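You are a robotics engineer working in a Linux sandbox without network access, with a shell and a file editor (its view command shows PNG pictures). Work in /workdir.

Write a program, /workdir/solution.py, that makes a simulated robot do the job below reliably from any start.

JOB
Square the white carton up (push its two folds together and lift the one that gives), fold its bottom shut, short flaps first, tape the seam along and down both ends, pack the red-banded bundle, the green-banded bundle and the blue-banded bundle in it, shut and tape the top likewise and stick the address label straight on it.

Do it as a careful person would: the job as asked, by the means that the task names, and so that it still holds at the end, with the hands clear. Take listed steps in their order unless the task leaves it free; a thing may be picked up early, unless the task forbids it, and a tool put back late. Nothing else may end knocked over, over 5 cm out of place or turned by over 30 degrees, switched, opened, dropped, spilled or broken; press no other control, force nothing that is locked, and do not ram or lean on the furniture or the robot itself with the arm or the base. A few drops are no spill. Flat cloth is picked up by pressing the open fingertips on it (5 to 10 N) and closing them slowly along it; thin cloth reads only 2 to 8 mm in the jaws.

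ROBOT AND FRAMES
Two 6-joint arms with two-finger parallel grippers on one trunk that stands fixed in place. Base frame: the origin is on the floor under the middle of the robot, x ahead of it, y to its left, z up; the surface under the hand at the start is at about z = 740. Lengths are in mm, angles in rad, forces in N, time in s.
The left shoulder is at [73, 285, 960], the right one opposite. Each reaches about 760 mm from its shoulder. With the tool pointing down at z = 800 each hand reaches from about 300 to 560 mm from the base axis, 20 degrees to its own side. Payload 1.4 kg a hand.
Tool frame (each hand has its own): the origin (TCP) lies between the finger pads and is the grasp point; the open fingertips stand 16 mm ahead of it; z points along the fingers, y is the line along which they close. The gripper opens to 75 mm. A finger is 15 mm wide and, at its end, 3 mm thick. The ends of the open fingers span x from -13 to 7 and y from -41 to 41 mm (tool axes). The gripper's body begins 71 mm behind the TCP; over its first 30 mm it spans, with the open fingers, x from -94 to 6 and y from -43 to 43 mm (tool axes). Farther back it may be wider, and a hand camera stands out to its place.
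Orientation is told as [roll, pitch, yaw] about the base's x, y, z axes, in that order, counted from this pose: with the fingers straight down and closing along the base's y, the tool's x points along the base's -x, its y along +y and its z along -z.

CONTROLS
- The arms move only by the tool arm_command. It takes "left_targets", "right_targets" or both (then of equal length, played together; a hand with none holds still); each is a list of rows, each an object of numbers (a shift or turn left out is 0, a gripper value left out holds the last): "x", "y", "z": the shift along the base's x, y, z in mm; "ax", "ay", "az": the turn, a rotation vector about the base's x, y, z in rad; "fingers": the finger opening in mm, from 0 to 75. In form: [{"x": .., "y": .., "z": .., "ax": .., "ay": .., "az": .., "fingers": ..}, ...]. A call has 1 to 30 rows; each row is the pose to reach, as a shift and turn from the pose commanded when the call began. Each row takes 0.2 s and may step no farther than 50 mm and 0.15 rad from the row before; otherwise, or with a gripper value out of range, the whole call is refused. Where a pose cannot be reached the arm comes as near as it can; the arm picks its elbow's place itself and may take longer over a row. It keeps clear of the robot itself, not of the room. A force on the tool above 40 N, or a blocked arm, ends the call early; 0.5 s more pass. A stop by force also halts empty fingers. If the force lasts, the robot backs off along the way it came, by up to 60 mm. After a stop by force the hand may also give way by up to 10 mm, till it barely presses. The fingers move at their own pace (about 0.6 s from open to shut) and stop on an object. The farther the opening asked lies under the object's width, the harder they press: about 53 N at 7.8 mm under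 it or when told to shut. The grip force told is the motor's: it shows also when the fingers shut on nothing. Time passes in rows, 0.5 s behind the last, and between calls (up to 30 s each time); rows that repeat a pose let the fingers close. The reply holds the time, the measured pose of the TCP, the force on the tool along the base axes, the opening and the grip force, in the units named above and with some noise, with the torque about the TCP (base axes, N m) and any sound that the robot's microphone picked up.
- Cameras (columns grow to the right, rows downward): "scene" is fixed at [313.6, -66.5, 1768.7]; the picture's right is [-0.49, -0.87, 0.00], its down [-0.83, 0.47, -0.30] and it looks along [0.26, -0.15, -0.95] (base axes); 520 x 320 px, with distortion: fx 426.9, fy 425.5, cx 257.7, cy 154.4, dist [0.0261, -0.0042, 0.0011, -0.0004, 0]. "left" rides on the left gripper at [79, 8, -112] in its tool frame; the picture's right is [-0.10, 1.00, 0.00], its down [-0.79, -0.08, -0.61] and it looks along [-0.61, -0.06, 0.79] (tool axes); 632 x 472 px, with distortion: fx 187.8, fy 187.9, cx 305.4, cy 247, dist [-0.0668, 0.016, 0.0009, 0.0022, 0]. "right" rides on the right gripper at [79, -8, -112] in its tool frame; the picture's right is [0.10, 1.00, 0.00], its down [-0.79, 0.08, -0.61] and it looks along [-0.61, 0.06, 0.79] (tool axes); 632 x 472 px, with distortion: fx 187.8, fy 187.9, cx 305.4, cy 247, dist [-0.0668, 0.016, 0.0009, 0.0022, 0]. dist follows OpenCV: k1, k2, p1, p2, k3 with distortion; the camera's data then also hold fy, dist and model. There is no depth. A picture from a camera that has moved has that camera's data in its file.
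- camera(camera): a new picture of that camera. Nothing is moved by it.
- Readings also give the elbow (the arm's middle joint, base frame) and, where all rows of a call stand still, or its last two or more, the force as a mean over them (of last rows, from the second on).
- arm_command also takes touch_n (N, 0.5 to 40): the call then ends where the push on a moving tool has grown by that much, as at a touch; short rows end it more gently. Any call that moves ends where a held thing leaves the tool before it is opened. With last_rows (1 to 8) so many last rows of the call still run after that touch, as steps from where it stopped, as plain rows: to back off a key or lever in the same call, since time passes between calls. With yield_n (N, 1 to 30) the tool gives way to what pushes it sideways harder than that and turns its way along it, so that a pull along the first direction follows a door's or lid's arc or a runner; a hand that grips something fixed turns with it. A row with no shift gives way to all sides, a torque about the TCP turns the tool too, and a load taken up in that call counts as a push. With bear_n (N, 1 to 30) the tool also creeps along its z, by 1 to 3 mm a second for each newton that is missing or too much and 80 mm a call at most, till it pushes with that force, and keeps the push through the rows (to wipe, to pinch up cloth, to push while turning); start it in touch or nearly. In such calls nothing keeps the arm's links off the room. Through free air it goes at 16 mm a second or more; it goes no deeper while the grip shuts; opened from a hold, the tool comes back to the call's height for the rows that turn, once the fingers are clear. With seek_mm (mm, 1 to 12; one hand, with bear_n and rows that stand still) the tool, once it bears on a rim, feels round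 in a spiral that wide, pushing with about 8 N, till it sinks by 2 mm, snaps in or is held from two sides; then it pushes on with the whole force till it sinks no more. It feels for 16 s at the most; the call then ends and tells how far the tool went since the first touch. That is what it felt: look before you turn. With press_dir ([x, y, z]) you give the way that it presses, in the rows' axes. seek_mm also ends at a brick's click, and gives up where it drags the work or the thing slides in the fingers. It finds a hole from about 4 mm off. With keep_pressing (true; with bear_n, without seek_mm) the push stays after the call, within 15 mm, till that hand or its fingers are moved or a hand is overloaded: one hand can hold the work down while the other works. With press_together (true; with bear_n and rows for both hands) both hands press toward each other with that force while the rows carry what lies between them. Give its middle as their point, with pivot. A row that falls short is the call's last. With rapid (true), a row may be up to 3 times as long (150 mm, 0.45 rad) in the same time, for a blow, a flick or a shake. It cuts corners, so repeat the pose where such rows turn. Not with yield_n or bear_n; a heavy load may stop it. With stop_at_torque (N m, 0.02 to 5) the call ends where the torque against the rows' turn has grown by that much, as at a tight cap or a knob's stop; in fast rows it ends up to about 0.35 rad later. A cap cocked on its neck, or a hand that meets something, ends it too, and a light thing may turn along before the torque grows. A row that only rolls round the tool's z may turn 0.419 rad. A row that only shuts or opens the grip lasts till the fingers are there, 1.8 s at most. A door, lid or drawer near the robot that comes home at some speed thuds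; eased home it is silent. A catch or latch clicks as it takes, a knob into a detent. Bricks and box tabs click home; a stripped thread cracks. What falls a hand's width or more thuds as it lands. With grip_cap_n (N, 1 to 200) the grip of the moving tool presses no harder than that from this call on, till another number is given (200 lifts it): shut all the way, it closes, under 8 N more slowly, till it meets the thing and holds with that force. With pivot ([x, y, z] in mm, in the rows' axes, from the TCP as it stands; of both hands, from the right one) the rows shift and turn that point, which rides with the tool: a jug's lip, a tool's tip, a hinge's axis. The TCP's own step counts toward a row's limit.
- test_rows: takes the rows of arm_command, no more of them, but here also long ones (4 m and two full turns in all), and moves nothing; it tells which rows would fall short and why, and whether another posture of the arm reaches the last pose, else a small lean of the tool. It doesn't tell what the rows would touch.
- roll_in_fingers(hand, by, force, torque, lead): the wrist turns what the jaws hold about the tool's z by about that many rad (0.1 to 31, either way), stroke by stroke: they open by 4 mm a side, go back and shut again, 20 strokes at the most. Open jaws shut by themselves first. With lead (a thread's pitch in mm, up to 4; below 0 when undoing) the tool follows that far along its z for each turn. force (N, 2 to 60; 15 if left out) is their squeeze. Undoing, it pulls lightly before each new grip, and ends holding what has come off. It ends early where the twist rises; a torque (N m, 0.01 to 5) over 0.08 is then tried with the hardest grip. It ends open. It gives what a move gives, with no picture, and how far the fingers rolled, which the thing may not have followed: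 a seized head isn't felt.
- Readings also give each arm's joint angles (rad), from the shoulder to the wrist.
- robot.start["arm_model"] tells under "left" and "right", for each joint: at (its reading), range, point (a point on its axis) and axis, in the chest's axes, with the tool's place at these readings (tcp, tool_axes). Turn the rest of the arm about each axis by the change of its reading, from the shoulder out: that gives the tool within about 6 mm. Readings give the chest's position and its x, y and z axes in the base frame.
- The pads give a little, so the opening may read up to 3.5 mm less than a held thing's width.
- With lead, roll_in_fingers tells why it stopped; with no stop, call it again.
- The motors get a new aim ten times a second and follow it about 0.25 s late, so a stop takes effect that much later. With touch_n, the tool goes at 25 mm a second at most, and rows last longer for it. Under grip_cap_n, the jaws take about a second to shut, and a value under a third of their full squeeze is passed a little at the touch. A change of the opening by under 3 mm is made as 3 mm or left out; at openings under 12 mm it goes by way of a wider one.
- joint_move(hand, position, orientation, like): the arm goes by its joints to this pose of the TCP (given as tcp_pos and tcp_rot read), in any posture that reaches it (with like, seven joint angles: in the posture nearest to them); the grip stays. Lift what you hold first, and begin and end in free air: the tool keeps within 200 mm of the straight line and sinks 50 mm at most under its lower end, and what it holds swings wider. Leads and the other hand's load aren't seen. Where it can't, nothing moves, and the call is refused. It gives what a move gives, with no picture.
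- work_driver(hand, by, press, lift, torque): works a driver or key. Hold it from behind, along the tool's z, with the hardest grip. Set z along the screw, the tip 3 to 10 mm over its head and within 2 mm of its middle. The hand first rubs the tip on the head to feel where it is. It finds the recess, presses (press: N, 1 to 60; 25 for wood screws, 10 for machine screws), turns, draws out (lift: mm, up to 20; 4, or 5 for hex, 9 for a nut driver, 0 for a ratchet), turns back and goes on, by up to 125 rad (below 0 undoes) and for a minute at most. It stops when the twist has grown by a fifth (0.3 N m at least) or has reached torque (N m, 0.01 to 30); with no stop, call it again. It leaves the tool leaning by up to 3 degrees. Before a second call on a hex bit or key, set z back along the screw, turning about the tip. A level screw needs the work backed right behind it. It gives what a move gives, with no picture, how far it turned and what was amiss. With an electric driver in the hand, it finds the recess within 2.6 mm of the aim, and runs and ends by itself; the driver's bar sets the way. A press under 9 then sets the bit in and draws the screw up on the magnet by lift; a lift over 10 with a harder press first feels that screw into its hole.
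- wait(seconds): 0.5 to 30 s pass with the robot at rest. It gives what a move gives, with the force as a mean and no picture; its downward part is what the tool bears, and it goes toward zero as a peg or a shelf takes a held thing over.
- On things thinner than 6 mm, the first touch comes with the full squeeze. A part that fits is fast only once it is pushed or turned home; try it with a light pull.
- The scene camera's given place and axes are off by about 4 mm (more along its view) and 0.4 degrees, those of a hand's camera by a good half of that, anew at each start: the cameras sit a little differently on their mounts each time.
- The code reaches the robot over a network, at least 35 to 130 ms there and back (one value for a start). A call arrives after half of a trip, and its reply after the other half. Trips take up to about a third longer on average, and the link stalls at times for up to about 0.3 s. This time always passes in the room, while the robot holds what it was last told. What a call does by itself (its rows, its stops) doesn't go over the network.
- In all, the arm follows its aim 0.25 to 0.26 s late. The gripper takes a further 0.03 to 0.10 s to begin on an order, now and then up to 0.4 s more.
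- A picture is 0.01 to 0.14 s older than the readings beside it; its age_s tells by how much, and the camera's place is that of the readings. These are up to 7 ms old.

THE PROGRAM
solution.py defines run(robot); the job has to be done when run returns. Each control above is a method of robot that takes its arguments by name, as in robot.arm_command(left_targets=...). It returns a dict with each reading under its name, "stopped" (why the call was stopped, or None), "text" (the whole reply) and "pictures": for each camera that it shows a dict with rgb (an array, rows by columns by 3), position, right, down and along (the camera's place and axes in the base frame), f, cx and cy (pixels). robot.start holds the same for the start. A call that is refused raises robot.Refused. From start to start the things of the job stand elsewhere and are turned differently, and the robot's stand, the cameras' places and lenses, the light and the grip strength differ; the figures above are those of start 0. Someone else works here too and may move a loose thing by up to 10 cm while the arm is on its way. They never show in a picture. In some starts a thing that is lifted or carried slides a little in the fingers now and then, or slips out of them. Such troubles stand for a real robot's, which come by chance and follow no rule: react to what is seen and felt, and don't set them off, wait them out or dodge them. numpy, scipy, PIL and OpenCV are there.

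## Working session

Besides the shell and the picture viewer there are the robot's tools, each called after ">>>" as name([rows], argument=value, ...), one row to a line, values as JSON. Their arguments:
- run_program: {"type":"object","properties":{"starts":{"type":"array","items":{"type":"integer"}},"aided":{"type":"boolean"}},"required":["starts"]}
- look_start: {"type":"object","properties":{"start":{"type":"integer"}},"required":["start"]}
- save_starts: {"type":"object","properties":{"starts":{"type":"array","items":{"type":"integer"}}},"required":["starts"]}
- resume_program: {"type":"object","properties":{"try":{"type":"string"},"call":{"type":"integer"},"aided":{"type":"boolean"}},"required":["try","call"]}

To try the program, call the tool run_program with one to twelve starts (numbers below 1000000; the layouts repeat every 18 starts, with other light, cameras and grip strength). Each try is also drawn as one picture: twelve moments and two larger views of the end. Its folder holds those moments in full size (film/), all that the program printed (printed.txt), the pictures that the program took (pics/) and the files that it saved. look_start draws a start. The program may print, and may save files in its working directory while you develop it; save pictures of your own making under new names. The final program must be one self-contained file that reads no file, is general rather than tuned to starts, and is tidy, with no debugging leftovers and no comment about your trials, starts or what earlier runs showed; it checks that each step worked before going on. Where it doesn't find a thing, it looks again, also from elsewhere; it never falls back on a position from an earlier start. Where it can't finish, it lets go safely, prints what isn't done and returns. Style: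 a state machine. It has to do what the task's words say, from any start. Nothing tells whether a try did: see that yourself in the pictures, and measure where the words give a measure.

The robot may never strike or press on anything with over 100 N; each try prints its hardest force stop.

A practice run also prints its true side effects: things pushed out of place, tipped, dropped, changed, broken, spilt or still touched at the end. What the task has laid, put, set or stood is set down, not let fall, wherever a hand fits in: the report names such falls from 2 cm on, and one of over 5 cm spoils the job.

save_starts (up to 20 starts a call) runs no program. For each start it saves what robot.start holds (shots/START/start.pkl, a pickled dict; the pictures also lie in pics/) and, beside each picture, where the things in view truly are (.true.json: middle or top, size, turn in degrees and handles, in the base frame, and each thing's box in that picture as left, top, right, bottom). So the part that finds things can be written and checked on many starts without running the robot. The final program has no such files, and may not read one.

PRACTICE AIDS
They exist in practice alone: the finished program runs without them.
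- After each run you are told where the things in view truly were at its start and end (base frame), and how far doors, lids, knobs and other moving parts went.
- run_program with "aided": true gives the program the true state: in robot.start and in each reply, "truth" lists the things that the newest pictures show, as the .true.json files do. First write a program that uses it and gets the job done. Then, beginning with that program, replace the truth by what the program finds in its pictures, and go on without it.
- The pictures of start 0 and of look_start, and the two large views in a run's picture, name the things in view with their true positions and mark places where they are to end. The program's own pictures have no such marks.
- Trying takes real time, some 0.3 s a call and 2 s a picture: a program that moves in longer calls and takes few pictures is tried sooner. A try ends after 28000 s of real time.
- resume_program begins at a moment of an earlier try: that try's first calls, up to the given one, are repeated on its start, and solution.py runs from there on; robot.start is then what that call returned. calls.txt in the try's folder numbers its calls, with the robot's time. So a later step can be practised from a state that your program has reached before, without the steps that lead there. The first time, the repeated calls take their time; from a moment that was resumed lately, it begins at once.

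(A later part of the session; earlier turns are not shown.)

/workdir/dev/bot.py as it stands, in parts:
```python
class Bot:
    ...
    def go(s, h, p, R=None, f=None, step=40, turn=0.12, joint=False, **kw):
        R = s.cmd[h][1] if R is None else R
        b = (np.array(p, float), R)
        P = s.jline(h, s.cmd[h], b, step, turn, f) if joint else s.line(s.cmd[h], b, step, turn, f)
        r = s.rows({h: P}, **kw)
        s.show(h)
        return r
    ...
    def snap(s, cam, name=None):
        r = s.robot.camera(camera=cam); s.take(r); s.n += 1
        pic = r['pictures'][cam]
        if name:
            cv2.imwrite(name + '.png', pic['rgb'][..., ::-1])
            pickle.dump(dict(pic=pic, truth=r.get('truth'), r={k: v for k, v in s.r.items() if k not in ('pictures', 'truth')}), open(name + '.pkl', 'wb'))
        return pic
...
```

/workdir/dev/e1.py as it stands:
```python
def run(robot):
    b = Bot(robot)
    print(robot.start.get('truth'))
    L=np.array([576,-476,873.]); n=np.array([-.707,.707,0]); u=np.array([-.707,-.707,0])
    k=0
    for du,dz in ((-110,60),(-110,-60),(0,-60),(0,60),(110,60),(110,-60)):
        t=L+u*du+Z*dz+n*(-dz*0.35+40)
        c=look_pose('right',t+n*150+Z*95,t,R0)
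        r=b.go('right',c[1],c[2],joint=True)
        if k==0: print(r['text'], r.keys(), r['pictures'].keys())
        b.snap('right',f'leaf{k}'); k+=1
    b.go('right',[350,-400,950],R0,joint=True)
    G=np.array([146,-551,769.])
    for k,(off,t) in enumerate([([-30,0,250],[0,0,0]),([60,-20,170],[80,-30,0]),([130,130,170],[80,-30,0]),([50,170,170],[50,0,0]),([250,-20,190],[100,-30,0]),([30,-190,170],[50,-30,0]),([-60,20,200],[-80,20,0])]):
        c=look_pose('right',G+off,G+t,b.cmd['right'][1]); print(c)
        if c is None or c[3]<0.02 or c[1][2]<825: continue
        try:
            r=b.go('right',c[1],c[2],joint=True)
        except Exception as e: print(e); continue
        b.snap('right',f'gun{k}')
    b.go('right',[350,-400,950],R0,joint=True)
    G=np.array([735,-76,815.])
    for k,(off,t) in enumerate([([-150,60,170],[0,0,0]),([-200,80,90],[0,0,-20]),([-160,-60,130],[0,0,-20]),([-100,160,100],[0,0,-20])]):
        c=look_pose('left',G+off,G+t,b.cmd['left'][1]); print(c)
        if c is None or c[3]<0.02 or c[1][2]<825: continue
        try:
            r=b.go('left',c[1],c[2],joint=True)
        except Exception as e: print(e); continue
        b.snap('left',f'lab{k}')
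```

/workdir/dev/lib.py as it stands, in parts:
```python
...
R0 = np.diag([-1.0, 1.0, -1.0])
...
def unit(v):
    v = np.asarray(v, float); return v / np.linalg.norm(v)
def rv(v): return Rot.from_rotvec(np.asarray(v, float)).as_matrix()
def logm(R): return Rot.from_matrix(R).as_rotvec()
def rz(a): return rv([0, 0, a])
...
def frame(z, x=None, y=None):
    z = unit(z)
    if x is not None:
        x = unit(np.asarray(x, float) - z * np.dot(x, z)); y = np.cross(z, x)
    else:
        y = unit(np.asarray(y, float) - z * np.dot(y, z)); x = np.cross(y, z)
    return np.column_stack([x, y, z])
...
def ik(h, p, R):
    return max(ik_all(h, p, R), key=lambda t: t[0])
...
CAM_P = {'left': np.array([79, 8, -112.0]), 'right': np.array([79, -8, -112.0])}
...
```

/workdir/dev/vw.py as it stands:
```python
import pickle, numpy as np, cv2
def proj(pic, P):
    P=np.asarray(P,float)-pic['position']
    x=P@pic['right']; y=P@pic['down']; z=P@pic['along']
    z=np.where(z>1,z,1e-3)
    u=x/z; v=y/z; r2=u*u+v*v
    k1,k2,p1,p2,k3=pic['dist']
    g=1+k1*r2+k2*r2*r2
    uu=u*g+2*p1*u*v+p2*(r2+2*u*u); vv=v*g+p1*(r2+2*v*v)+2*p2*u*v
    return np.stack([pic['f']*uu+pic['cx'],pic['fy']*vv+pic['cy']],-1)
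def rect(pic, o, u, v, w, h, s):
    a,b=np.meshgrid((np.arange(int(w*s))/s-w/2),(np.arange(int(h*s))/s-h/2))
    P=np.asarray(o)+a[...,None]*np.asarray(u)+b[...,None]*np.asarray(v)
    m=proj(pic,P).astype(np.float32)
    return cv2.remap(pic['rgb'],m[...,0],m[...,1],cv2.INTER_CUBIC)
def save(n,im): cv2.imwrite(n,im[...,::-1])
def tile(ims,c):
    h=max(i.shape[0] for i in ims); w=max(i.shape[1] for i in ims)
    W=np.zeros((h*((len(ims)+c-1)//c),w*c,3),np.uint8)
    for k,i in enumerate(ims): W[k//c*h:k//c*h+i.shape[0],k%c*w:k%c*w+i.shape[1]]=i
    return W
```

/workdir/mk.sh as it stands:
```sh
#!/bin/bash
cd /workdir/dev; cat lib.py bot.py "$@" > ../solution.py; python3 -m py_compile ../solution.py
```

View /workdir/v/a.png

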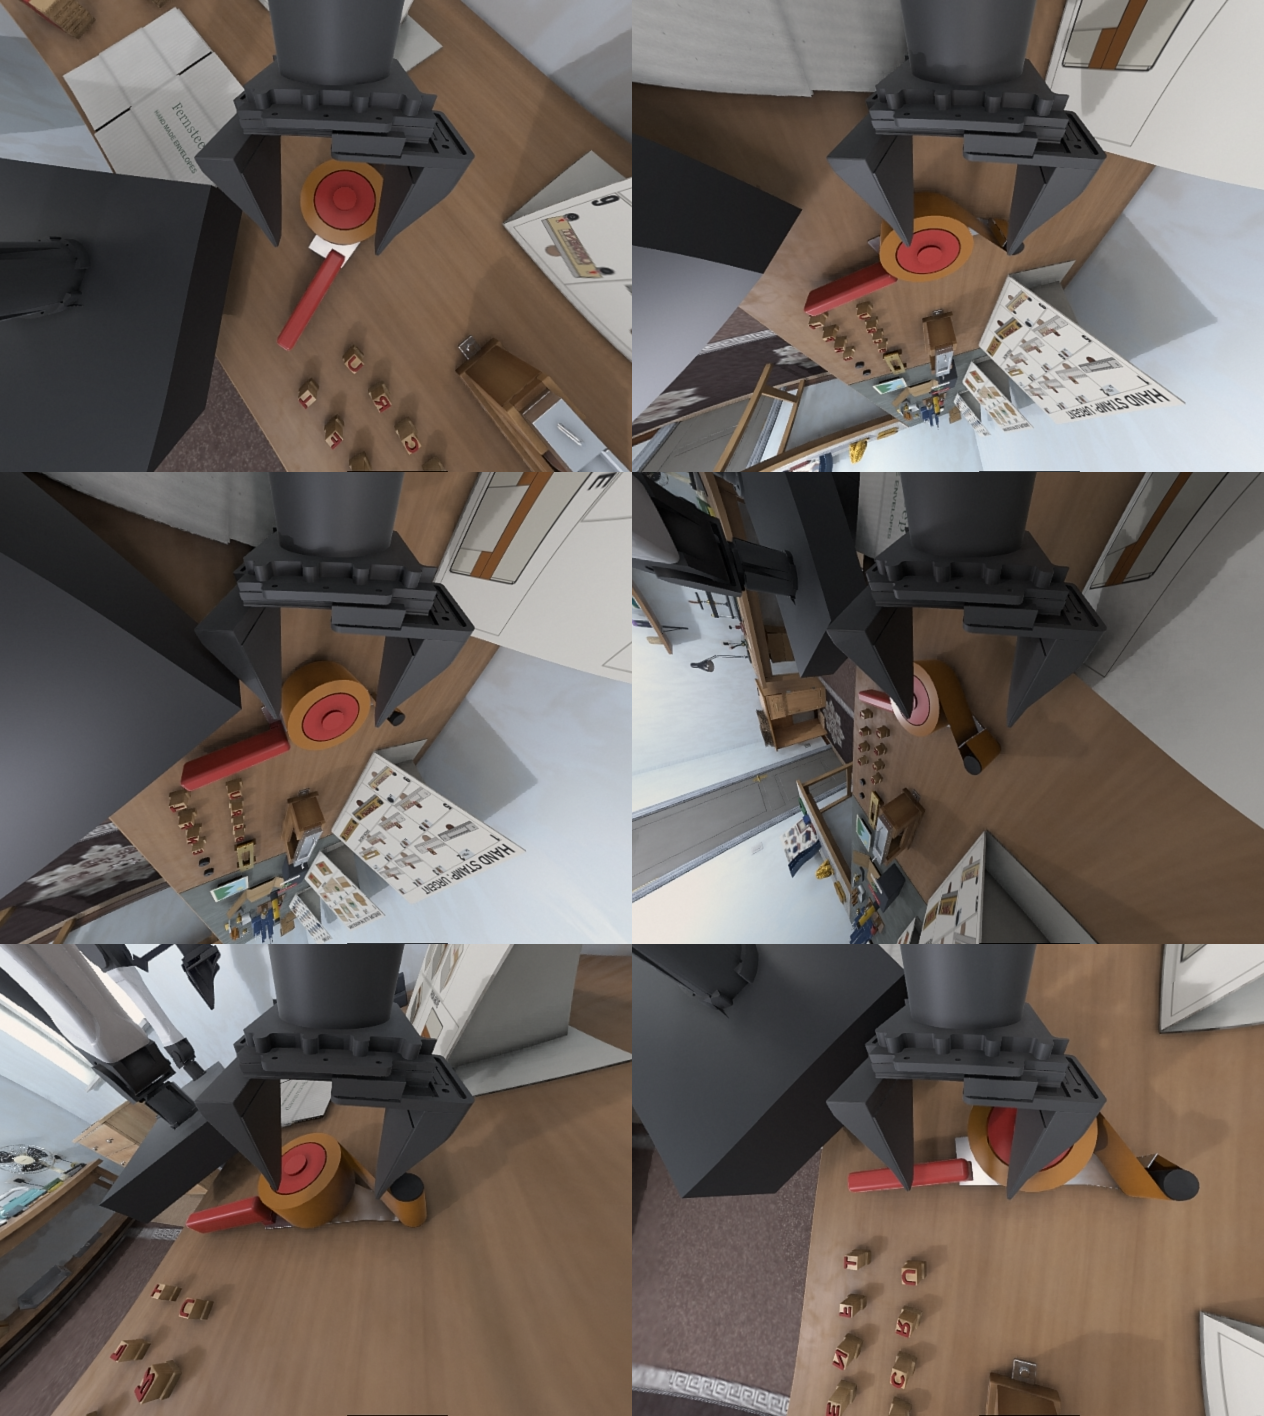

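View /workdir/v/b.png

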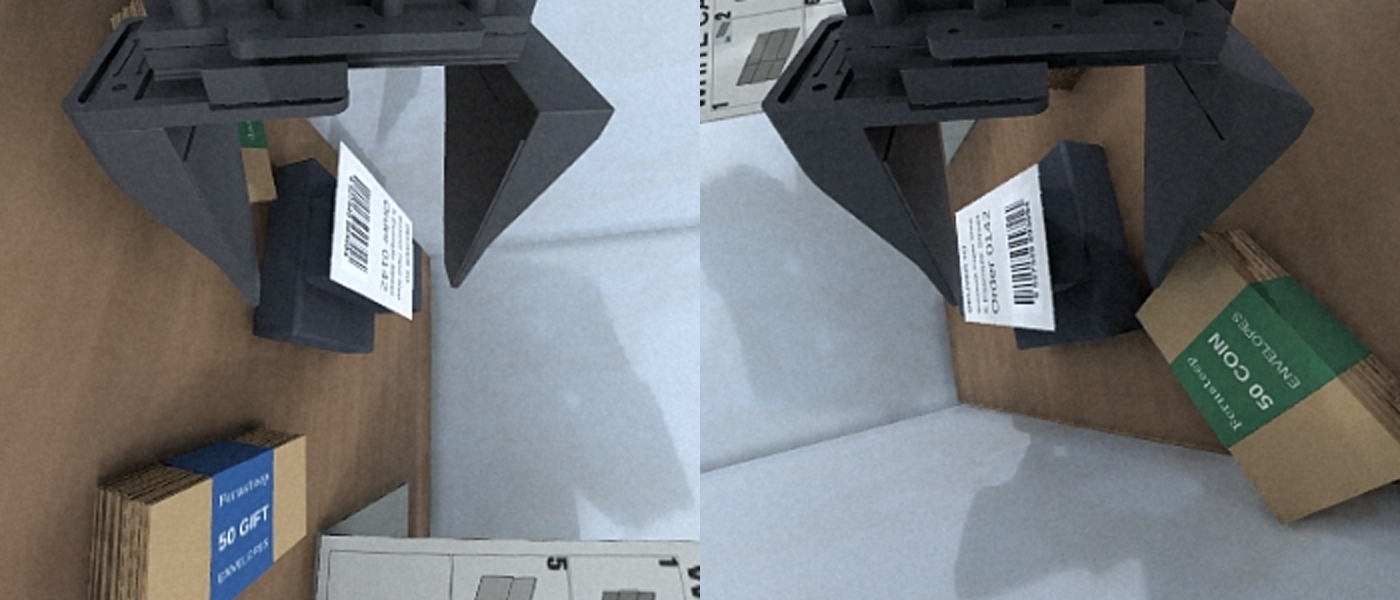

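```bash
cd /workdir && cat >> dev/bot.py <<'E'
def view_pose(h, cam, target, near=None, zmin=790, off=0.45):
    """tool pose whose camera stands at cam and sees target in the free part of the picture"""
    a = unit(np.asarray(target, float) - cam); best = None
    C = frame([-math.sin(0.66 - off), 0, math.cos(0.66 - off)], x=[1, 0, 0])
    for k in np.arange(0, 6.28, 0.1):
        R = rv(a * k) @ frame(a, x=[0.1, 0.2, 1]) @ C.T
        p = cam - R @ CAM_P[h]
        m, q = ik(h, p, R)
        if q is None: continue
        sc = min(m, 0.15) + (0.0 if near is None else -0.02 * np.linalg.norm(logm(R @ near.T)))
        pts = p + np.array([[0,41,16],[0,-41,16],[-94,43,-71],[-94,-43,-71],[100,0,-112]]) @ R.T
        if pts[:, 2].min() < zmin: sc -= 1
        if best is None or sc > best[0]: best = (sc, p, R, m)
    return best
E
cat > dev/e2.py <<'E'
def run(robot):
    b = Bot(robot)
    g=b.truth['red tape gun']; G=np.array(g['centre']); Rg=rz(math.radians(g['yaw']))
    for k,(off,t) in enumerate([([20,0,215],[20,0,0]),([110,20,200],[110,20,0]),([140,40,200],[140,40,0]),([230,30,150],[130,30,0]),([170,150,130],[120,30,0]),([120,-120,130],[120,10,0]),([220,-60,110],[130,20,0]),([60,140,160],[100,30,0]),([-70,0,210],[-70,0,0]),([20,-150,150],[0,0,0])]):
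        c=view_pose('right',G+Rg@off,G+Rg@t,b.cmd['right'][1],zmin=808); print(k,c[0],c[1],c[3])
        if c[0]<0: continue
        try:
            b.go('right',b.cmd['right'][0]*[1,1,0]+[0,0,900])
            r=b.go('right',c[1]*[1,1,0]+[0,0,max(900,c[1][2])],c[2],joint=True)
            r=b.go('right',c[1],c[2])
        except Exception as e: print(e); continue
        b.snap('right',f'gun{k}')
    b.go('right',b.cmd['right'][0]*[1,1,0]+[0,0,930])
    b.go('right',[350,-300,950],R0,joint=True)
    g=b.truth['address label']; G=np.array(g['centre']); Rg=rz(math.radians(g['yaw']))
    for k,(off,t) in enumerate([([0,-30,170],[0,0,0]),([0,-180,110],[0,-30,-20]),([130,-100,110],[0,-20,-20]),([170,-30,90],[0,-20,-20]),([100,-150,60],[0,-20,-20])]):
        c=view_pose('right',G+Rg@off,G+Rg@t,b.cmd['right'][1],zmin=790); print(k,c[0],c[1],c[3])
        if c[0]<0: continue
        try:
            b.go('right',b.cmd['right'][0]*[1,1,0]+[0,0,900])
            r=b.go('right',c[1]*[1,1,0]+[0,0,max(900,c[1][2])],c[2],joint=True)
            r=b.go('right',c[1],c[2])
        except Exception as e: print(e); continue
        b.snap('right',f'lab{k}')
E
./mk.sh e2.py
```

```text
(no output)
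```

>>> run_program(starts=[14], aided=true)

```text
start 14: the program ran to its end; ended at 58 s after 50 calls; force stops 0; side effects: none; picture: runs/004_start14/film.png
truly, at the start (base frame, mm): red-banded bundle middle [593.0, 50.0, 757.0], turned -37.0 degrees; white carton inside top [280.0, -216.0, 818.0], turned -135.0 degrees; green-banded bundle middle [368.0, -28.0, 757.0], turned -131.0 degrees; blue-banded bundle middle [453.0, -84.0, 757.0], turned 21.0 degrees; address label middle [590.0, -110.0, 815.0], turned -135.0 degrees; white carton left wall middle [336.0, -223.0, 748.0], turned to 2.0 degrees (shut 90.0, open 0.0); white carton left bottom flap middle [276.0, -163.0, 748.0], turned to 0.0 degrees (shut 90.0, open 0.0); white carton left top flap middle [396.0, -283.0, 748.0], turned to 0.0 degrees (shut 90.0, open 0.0); white carton front bottom flap middle [248.0, -185.0, 742.0], turned to 0.0 degrees (shut 90.0, open 0.0); white carton front top flap middle [374.0, -310.0, 742.0], turned to 0.0 degrees (shut 90.0, open 0.0); white carton back wall middle [205.0, -354.0, 751.0], turned to 178.0 degrees (shut 90.0, open 0.0); white carton back bottom flap middle [142.0, -291.0, 751.0], turned to 0.0 degrees (shut 90.0, open 0.0); white carton back top flap middle [268.0, -416.0, 751.0], turned to 0.0 degrees (shut 90.0, open 0.0); carton leaflet middle [505.0, -547.0, 873.0], turned -135.0 degrees; label feeder middle [609.0, -128.0, 777.0], turned -135.0 degrees; red tape gun middle [30.0, -548.0, 769.0], turned -35.0 degrees
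truly, at the end (base frame, mm): white carton middle [311.0, -248.0, 742.0], turned -135.0 degrees; red-banded bundle middle [593.0, 50.0, 757.0], turned -37.0 degrees; white carton inside top [280.0, -216.0, 818.0], turned -135.0 degrees; green-banded bundle middle [368.0, -28.0, 757.0], turned -131.0 degrees; blue-banded bundle middle [453.0, -84.0, 757.0], turned 21.0 degrees; address label middle [590.0, -110.0, 815.0], turned -135.0 degrees; label feeder middle [609.0, -128.0, 777.0], turned -135.0 degrees; white carton left top flap middle [396.0, -283.0, 748.0], turned to 0.0 degrees (shut 90.0, open 0.0); white carton left wall middle [336.0, -223.0, 748.0], turned to 2.0 degrees (shut 90.0, open 0.0); white carton front top flap middle [374.0, -310.0, 742.0], turned to 0.0 degrees (shut 90.0, open 0.0); white carton left bottom flap middle [276.0, -163.0, 748.0], turned to 0.0 degrees (shut 90.0, open 0.0); white carton front bottom flap middle [248.0, -185.0, 742.0], turned to 0.0 degrees (shut 90.0, open 0.0); white carton back top flap middle [268.0, -416.0, 751.0], turned to 0.0 degrees (shut 90.0, open 0.0); white carton back wall middle [205.0, -354.0, 751.0], turned to 178.0 degrees (shut 90.0, open 0.0); carton leaflet middle [505.0, -547.0, 873.0], turned -135.0 degrees; white carton back bottom flap middle [142.0, -291.0, 751.0], turned to 0.0 degrees (shut 90.0, open 0.0)
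truly, parts that move: white carton left wall turns from 90 (shut) to 0 (open) degrees: 2 at the start, 2 to 2 on the way, 2 at the end; white carton left bottom flap turns from 90 (shut) to 0 (open) degrees: 0 at the start, 0 to 0 on the way, 0 at the end; white carton left top flap turns from 90 (shut) to 0 (open) degrees: 0 at the start, 0 to 0 on the way, 0 at the end; white carton front bottom flap turns from 90 (shut) to 0 (open) degrees: 0 at the start, 0 to 0 on the way, 0 at the end; white carton front top flap turns from 90 (shut) to 0 (open) degrees: 0 at the start, 0 to 0 on the way, 0 at the end; white carton back wall turns from 90 (shut) to 0 (open) degrees: 178 at the start, 178 to 178 on the way, 178 at the end; white carton back bottom flap turns from 90 (shut) to 0 (open) degrees: 0 at the start, 0 to 0 on the way, 0 at the end; white carton back top flap turns from 90 (shut) to 0 (open) degrees: 0 at the start, 0 to 0 on the way, 0 at the end
=74.9 g=0.1
0 0.11756380838963623 [ 588.65 -158.11  868.17] 0.2742132537952706
[31] t=38.4 right p=[ 351.3 -299.1  901.6] err=[1.3 0.9 1.6] rerr=[ 0.29 -0.11  0.  ] F=[ 0.5 -0.9  1.1] M=[0.03, 0.06, 0.01] o=74.9 g=0.1
[32] t=41.8 right p=[ 589.1 -159.7  902.9] err=[ 0.45 -1.59  2.9 ] rerr=[-0.17 -0.69  0.09] F=[1.4 0.  0.3] M=[-0.04, 0.01, 0.03] o=74.9 g=0.2
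[33] t=42.6 right p=[ 586.1 -160.9  861.3] err=[-2.55 -2.79 -6.87] rerr=[-0.34  0.74  0.1 ] F=[5.3 2.  1. ] M=[-0.05, 0.06, 0.0] o=74.9 g=0.1
1 0.13627781649853504 [528.18 -93.   875.99] 0.15104608262395813
[35] t=43.7 right p=[ 589.9 -160.4  906.2] err=[ 1.25 -2.29  6.2 ] rerr=[-0.13 -1.09  0.05] F=[-10.2  -1.1  -3.4] M=[-0.04, -0.03, -0.05] o=74.9 g=0.0
[36] t=45.6 right p=[527.8 -92.3 897.3] err=[-0.38  0.7  -2.7 ] rerr=[-0.03  0.33  0.25] F=[6.  3.4 0.2] M=[0.04, 0.08, 0.0] o=74.9 g=0.1
[37] t=46.4 right p=[529.4 -91.8 880.8] err=[1.22 1.2  4.81] rerr=[ 0.45 -0.43  0.16] F=[ 0.1 -0.6  0.9] M=[0.01, 0.08, 0.04] o=74.9 g=0.0
2 0.13483825972154634 [ 541.66 -158.18  853.87] 0.6913494459115073
[39] t=47.4 right p=[526.3 -93.6 892.8] err=[-1.88 -0.6  -7.2 ] rerr=[-0.18  0.7   0.2 ] F=[ 0.2 -0.5 -1.7] M=[0.06, 0.02, 0.03] o=74.9 g=0.1
[40] t=49.8 right p=[ 541.8 -157.8  897. ] err=[ 0.14  0.38 -3.  ] rerr=[ 0.12  0.37 -0.21] F=[ 4.   0.9 -0.9] M=[-0.05, 0.03, -0.09] o=74.9 g=0.1
[41] t=50.8 right p=[ 542.4 -157.2  856.1] err=[0.74 0.98 2.23] rerr=[ 0.17 -0.24 -0.12] F=[-0.3  1.2  1.6] M=[0.0, 0.08, -0.02] o=74.9 g=0.0
3 0.141699796944556 [ 562.67 -180.4   834.19] 0.6977536968874554
[43] t=51.9 right p=[ 541.4 -157.9  895.6] err=[-0.26  0.28 -4.4 ] rerr=[ 0.12  0.24 -0.1 ] F=[-0.6  0.7 -3.2] M=[0.03, -0.09, -0.05] o=74.9 g=0.0
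[44] t=53.3 right p=[ 562.3 -179.5  901.1] err=[-0.37  0.9   1.1 ] rerr=[ 0.03 -0.47 -0.1 ] F=[-4.4  0.9  0.3] M=[-0.05, -0.02, -0.05] o=74.9 g=0.1
[45] t=54.3 right p=[ 563.4 -180.3  835.8] err=[0.73 0.1  1.61] rerr=[-0.01 -0.43 -0.14] F=[-0.2 -0.6  0.9] M=[0.0, 0.05, -0.05] o=74.9 g=0.0
4 0.13502430961923229 [ 527.84 -140.58  838.06] 0.523995583424131
[47] t=55.4 right p=[ 563.5 -180.9  896.3] err=[ 0.83 -0.5  -3.7 ] rerr=[-0.01  0.05 -0.16] F=[-0.6  0.3 -1.4] M=[-0.02, -0.08, 0.01] o=74.9 g=0.0
[48] t=57.4 right p=[ 528.8 -140.7  897.7] err=[ 0.96 -0.12 -2.3 ] rerr=[-0.37  0.47  0.17] F=[ 2.7  0.3 -1.5] M=[-0.02, 0.05, 0.05] o=74.9 g=0.1
[49] t=58.4 right p=[ 528.8 -141.1  840.8] err=[ 0.96 -0.52  2.74] rerr=[-0.15 -0.13  0.01] F=[-1.1 -0.3  3. ] M=[-0.03, 0.08, 0.0] o=74.9 g=0.2
```

```bash
cd /workdir && cat > /tmp/t.py <<'E'
import sys,glob; sys.path.insert(0,'/workdir/dev')
from vw import *
fs=sorted(glob.glob('/workdir/runs/004_start14/gun*.pkl')); print(fs)
ims=[cv2.resize(pickle.load(open(f,'rb'))['pic']['rgb'][:270,130:480][::-1,::-1],None,fx=1.5,fy=1.5,interpolation=cv2.INTER_CUBIC) for f in fs]
save('/workdir/v/a.png',tile(ims,3))
fs=sorted(glob.glob('/workdir/runs/004_start14/lab*.pkl')); print(fs)
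ims=[cv2.resize(pickle.load(open(f,'rb'))['pic']['rgb'][:270,130:480][::-1,::-1],None,fx=1.5,fy=1.5,interpolation=cv2.INTER_CUBIC) for f in fs]
save('/workdir/v/b.png',tile(ims,3))
E
python3 /tmp/t.py
```

```text
['/workdir/runs/004_start14/gun0.pkl', '/workdir/runs/004_start14/gun1.pkl', '/workdir/runs/004_start14/gun2.pkl', '/workdir/runs/004_start14/gun3.pkl', '/workdir/runs/004_start14/gun4.pkl', '/workdir/runs/004_start14/gun7.pkl', '/workdir/runs/004_start14/gun8.pkl']
['/workdir/runs/004_start14/lab0.pkl', '/workdir/runs/004_start14/lab1.pkl', '/workdir/runs/004_start14/lab2.pkl', '/workdir/runs/004_start14/lab3.pkl', '/workdir/runs/004_start14/lab4.pkl']
```

View /workdir/v/a.png

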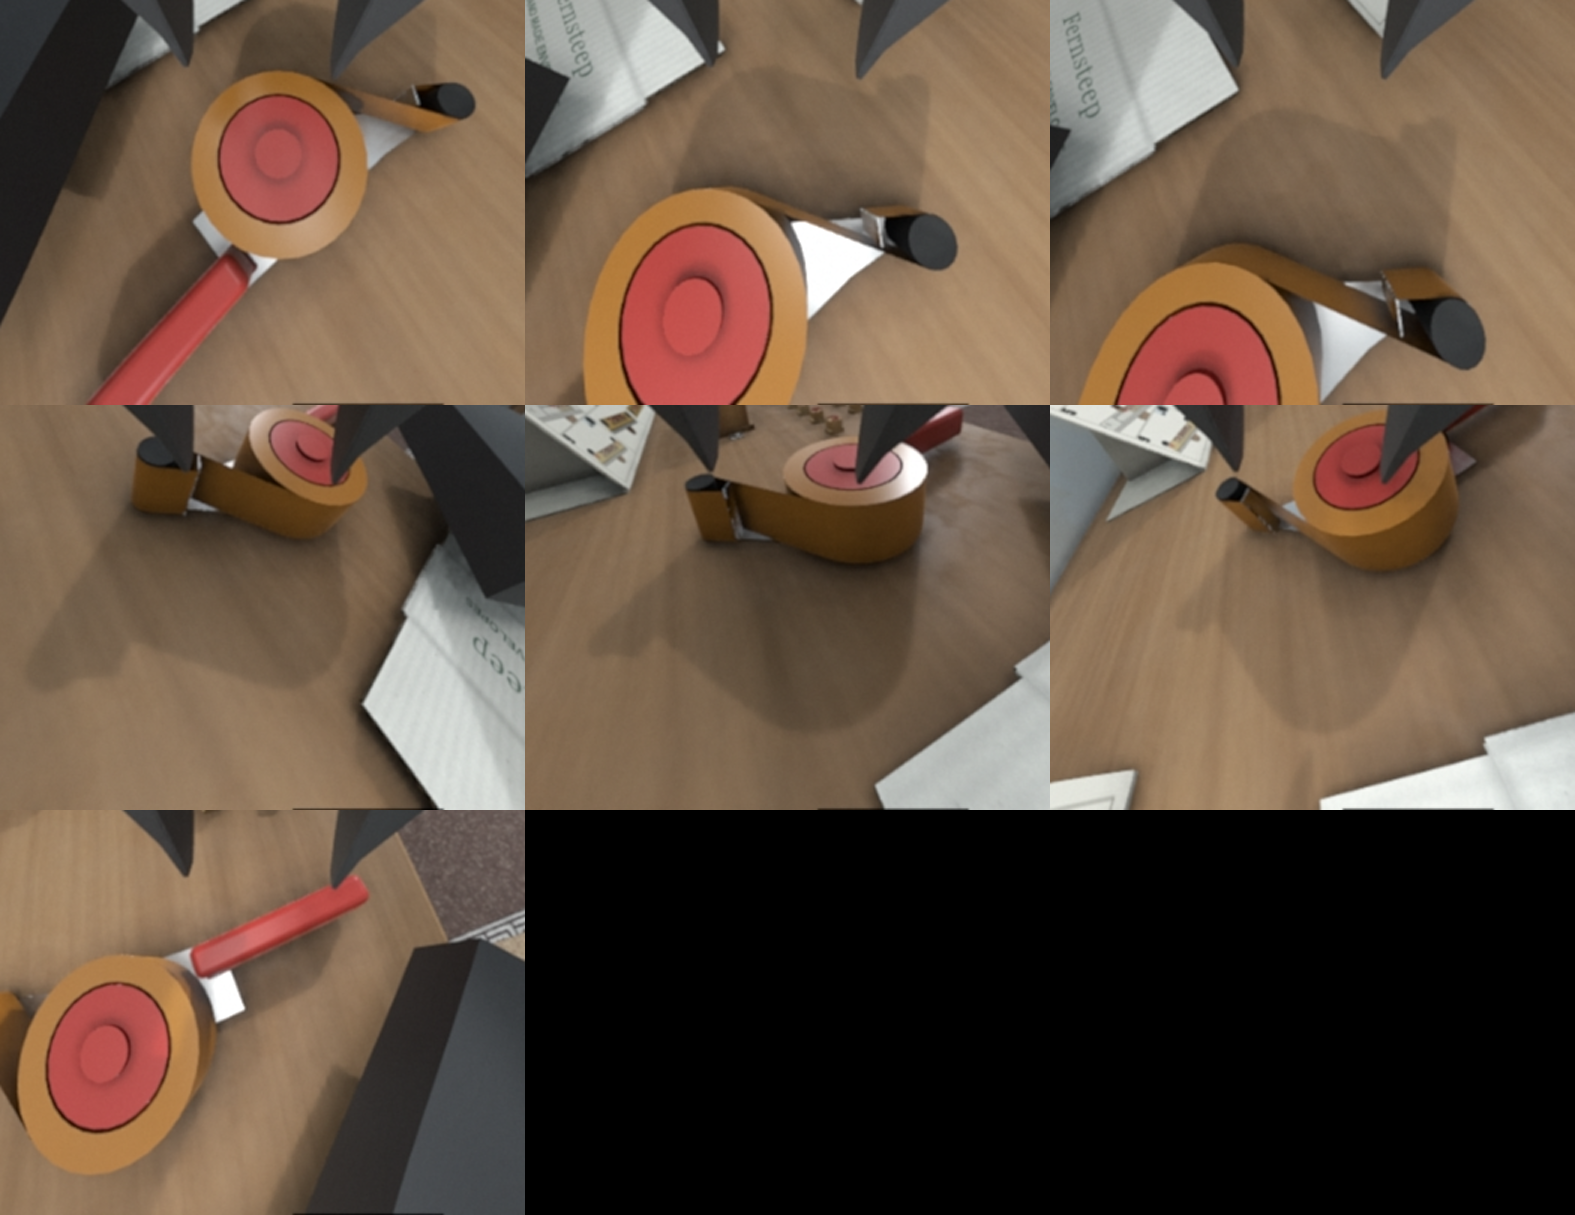

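View /workdir/v/b.png

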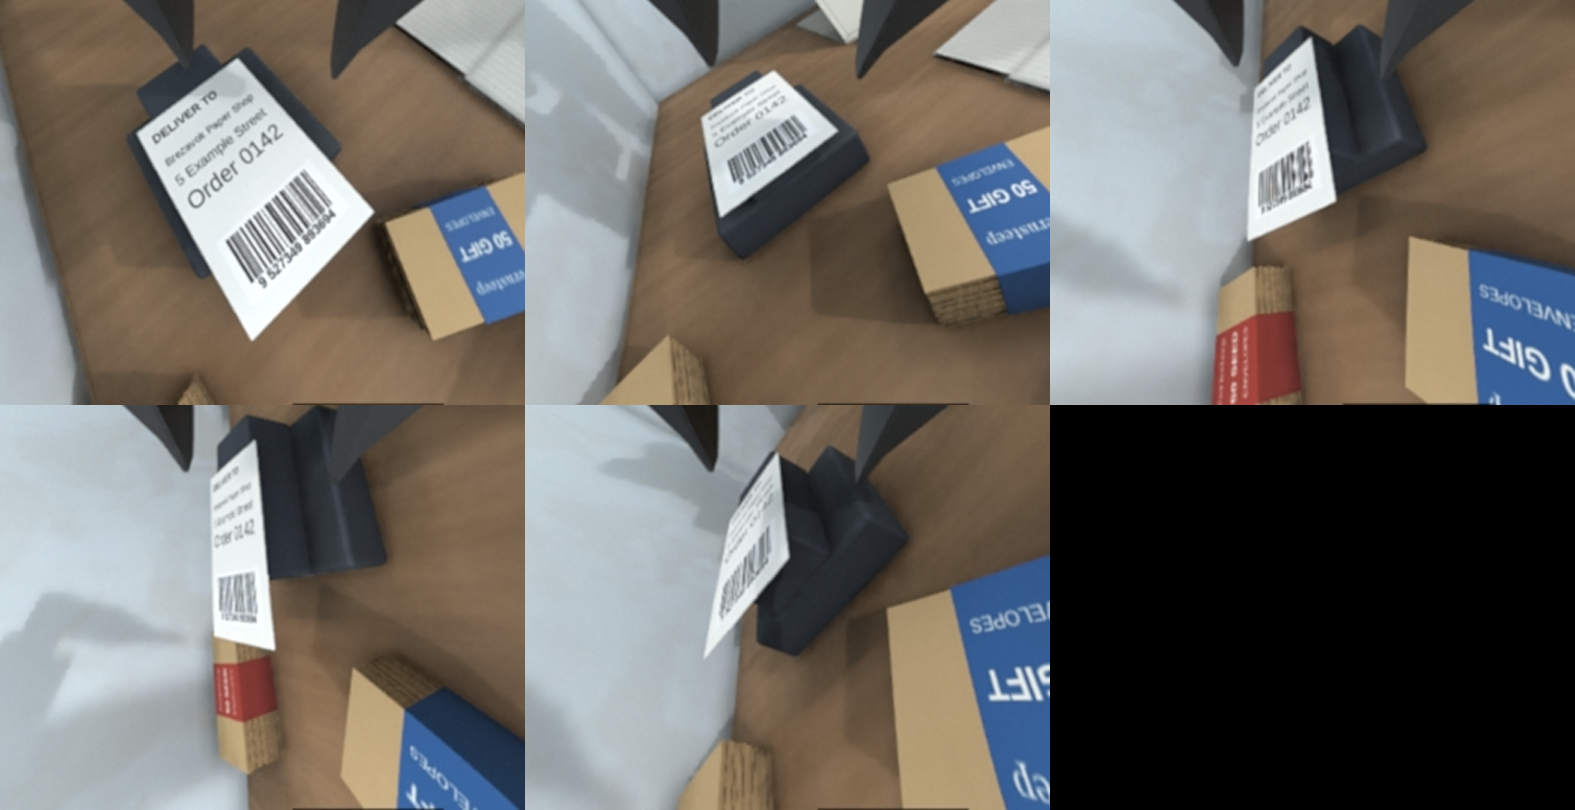

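```bash
cd /workdir && cat >> dev/vw.py <<'E'
def grid(im,w,h,s,st=20):
    im=im.copy()
    for a in range(-int(w/2)//st*st,int(w/2)+1,st):
        x=int((a+w/2)*s); 
        if 0<=x<im.shape[1]:
            im[::4,x]=(0,255,255); cv2.putText(im,str(a),(x+1,10),0,0.35,(255,255,0),1)
    for a in range(-int(h/2)//st*st,int(h/2)+1,st):
        y=int((-a+h/2)*s); 
        if 0<=y<im.shape[0]:
            im[y,::4]=(0,255,255); cv2.putText(im,str(a),(1,y-1),0,0.35,(255,255,0),1)
    return im
E
cat > /tmp/t.py <<'E'
import sys,glob; sys.path.insert(0,'/workdir/dev')
from vw import *
a=np.radians(-35); u=np.array([np.cos(a),np.sin(a),0]); v=np.array([np.sin(a),-np.cos(a),0])
ims=[]
for k,z in ((0,794),(1,794),(8,783),(0,742)):
    p=pickle.load(open(f'/workdir/runs/004_start14/gun{k}.pkl','rb'))['pic']
    ims.append(grid(rect(p,[30,-548,z],u,v,380,200,2),380,200,2))
save('/workdir/v/a.png',tile(ims,2))
p=pickle.load(open(f'/workdir/runs/004_start14/gun1.pkl','rb'))['pic']
ims=[]
for k in (1,2):
  p=pickle.load(open(f'/workdir/runs/004_start14/gun{k}.pkl','rb'))['pic']
  ims.append(grid(rect(p,np.array([30,-548,794])+u*120-v*30,u,v,120,100,6),120,100,6,10))
save('/workdir/v/b.png',tile(ims,2))
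E
python3 /tmp/t.py
```

```text
(no output)
```

View /workdir/v/a.png

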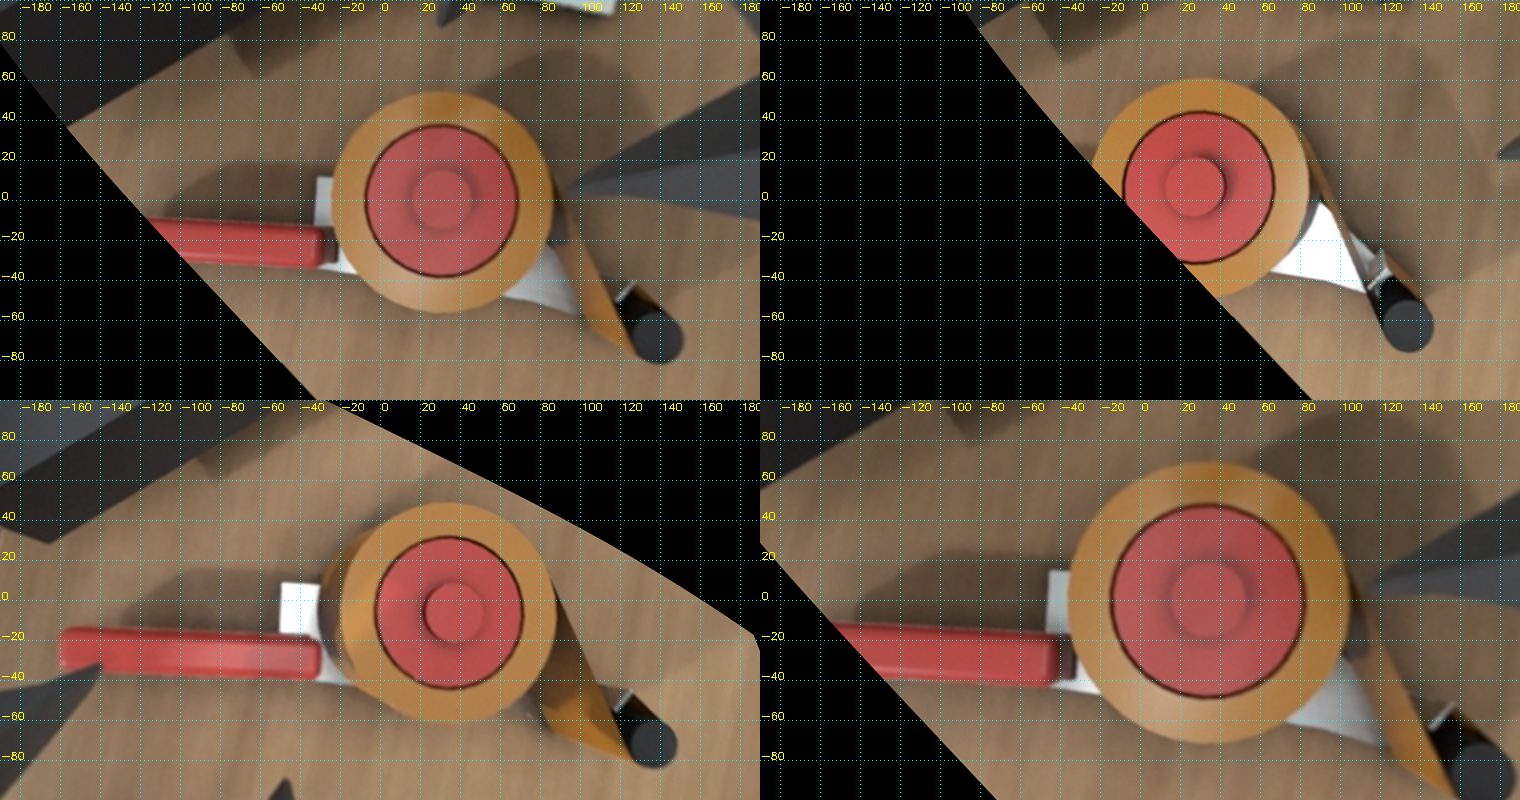

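View /workdir/v/b.png

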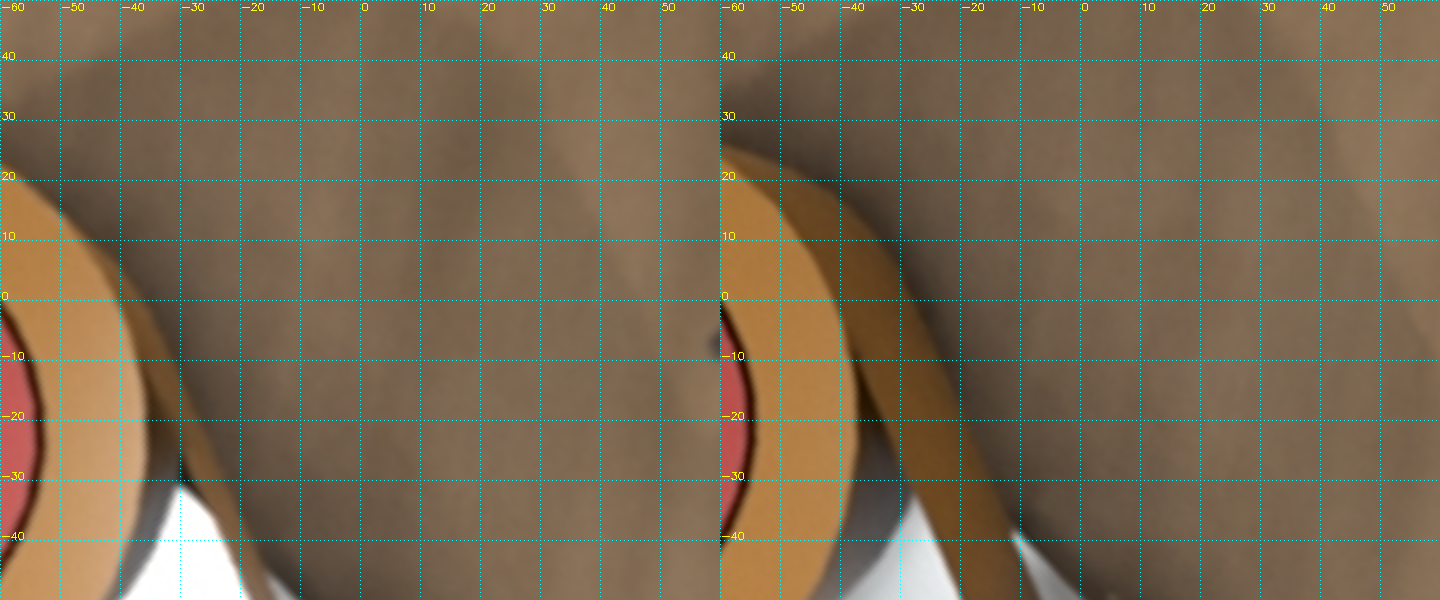

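```bash
cd /workdir && cat > dev/maps.py <<'E'
import sys,glob,json; sys.path.insert(0,'/workdir/dev')
from vw import *
ims=[]
S=0.42
def px(p): return (int((-p[1]-250+600)*S),int((-p[0]+350+550)*S))
for s in range(18):
    st=pickle.load(open(f'/workdir/shots/{s}/start.pkl','rb'))
    im=rect(st['pictures']['right'],[350,-250,740],[0,-1,0],[-1,0,0],1200,1100,S).astype(float)
    im2=rect(st['pictures']['scene'],[350,-250,740],[0,-1,0],[-1,0,0],1200,1100,S).astype(float)
    def wood(i): return (i[...,0]>i[...,2]*1.25)&(i[...,0]>60)
    m=(im2.max(2)<70)|(~wood(im2)&wood(im))
    im2[m]=im[m]
    im=im2.astype(np.uint8).copy()
    T={}
    for c in ['scene','right','left']:
        for t in json.load(open(f'/workdir/shots/{s}/pics/000_{c}.true.json'))['things']: T[t['name']]=t
    for n,t in T.items():
        if 'size' in t and 'centre' in t and n!='white carton':
            a=np.radians(t['yaw']); u=np.array([np.cos(a),np.sin(a)]); v=np.array([-u[1],u[0]])
            c=np.array(t['centre'][:2]); P=[px(c+u*i*t['size'][0]/2+v*j*t['size'][1]/2) for i,j in((1,1),(1,-1),(-1,-1),(-1,1))]
            cv2.polylines(im,[np.array(P)],True,(255,255,0),1)
    for k in range(-800,1000,100):
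        im[::5,min(max(px([0,k])[0],0),im.shape[1]-1)]=(0,255,255); im[min(max(px([k,0])[1],0),im.shape[0]-1),::5]=(0,255,255)
    for y in (300,-300): cv2.circle(im,px([60,y]),6,(255,0,0),2)
    cv2.putText(im,str(s),(5,25),0,0.9,(255,255,255),2)
    ims.append(im)
save('/workdir/v/a.png',tile(ims[:9],3)); save('/workdir/v/b.png',tile(ims[9:],3))
E
python3 dev/maps.py
```

```text
(no output)
```

View /workdir/v/a.png

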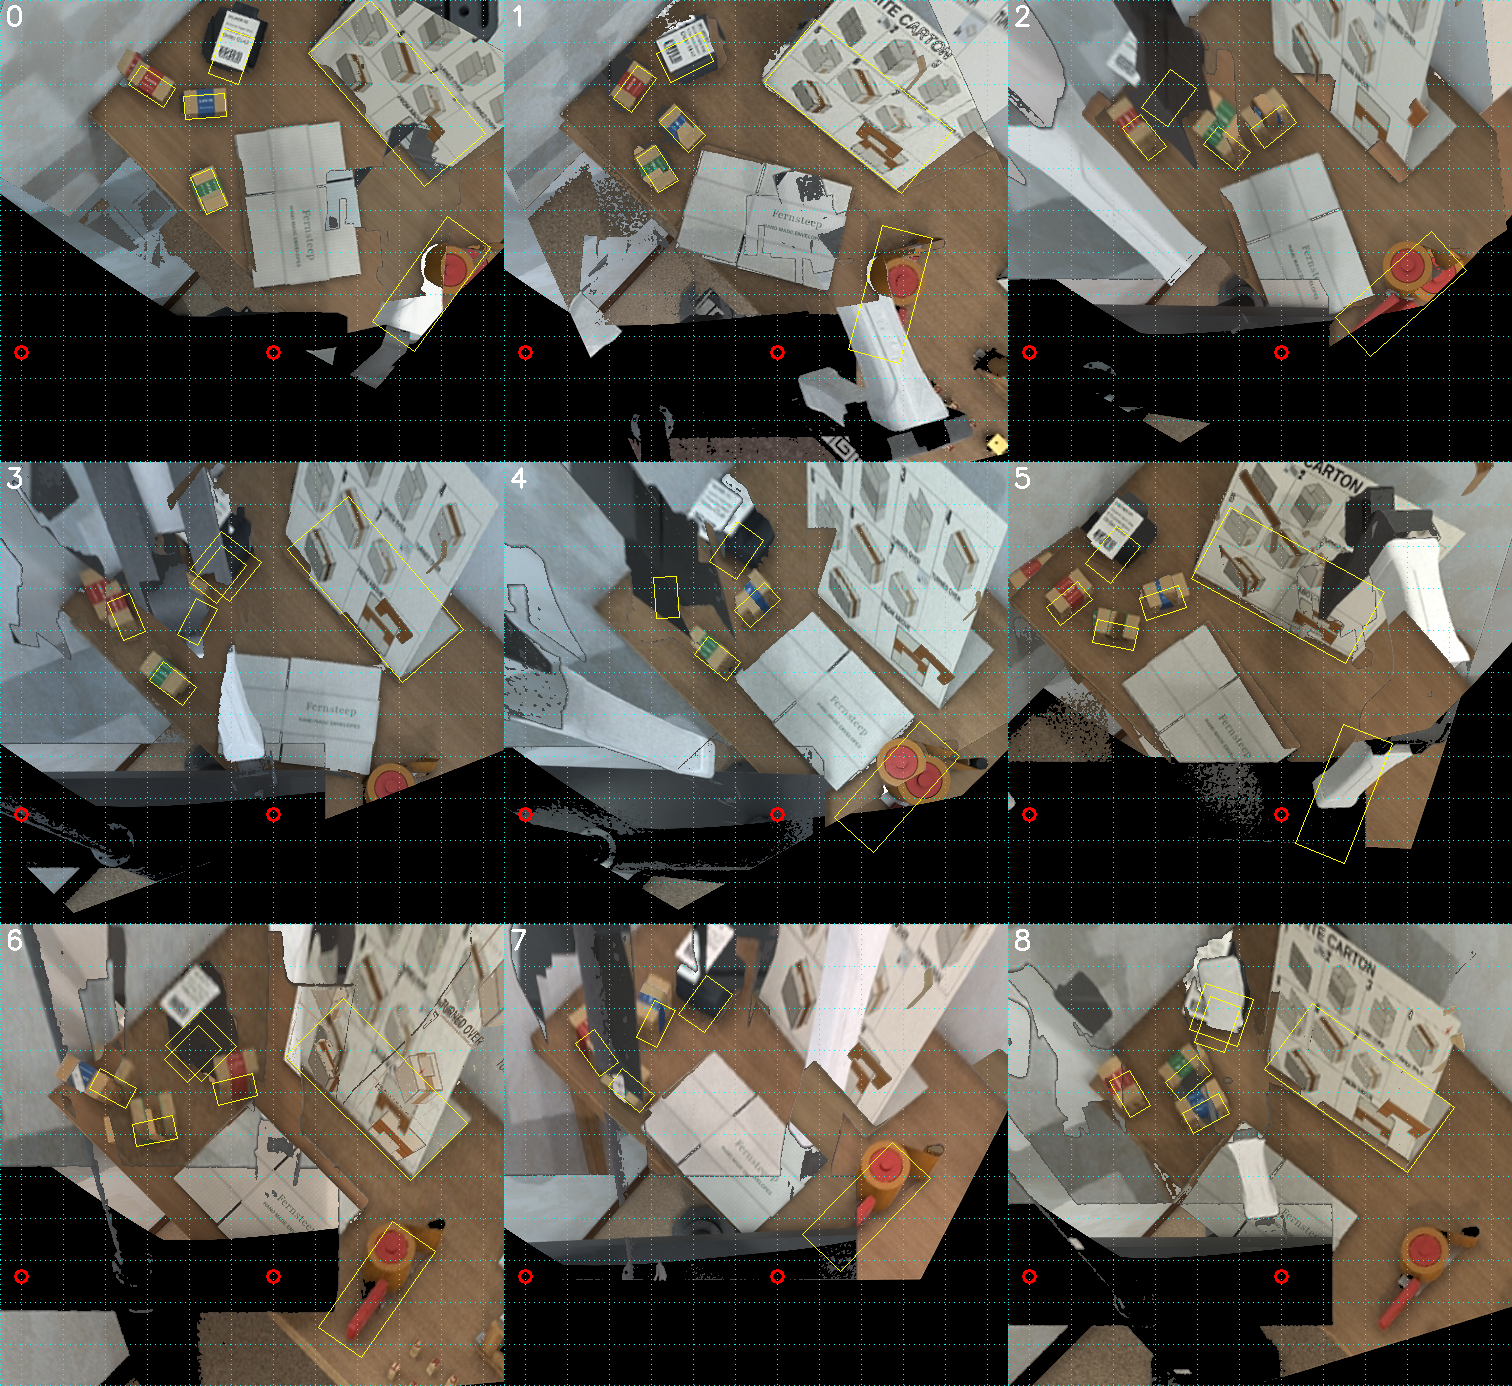

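```bash
cd /workdir && cat > dev/e3.py <<'E'
def run(robot):
    b = Bot(robot)
    b.go('right',[330,-330,1000],R0,joint=True)
    k=0
    for yaw in (0.0,1.5,-1.2):
      for f in (75,0):
        p=np.array([330,100,930.]); R=rz(yaw)@R0
        b.go('left',p,R,f=f,joint=True)
        b.go('left',p,R,f=f)
        t=p+R@[-44,0,-70]
        c=view_pose('right',t+[0,-270,20],t,b.cmd['right'][1],zmin=808,off=0.3); print(k,c[0],c[1],c[3])
        b.go('right',c[1],c[2],joint=True)
        b.snap('right',f'h{k}'); b.snap('scene',f's{k}'); b.snap('left',f'l{k}'); k+=1
E
./mk.sh e3.py
```

```text
(no output)
```

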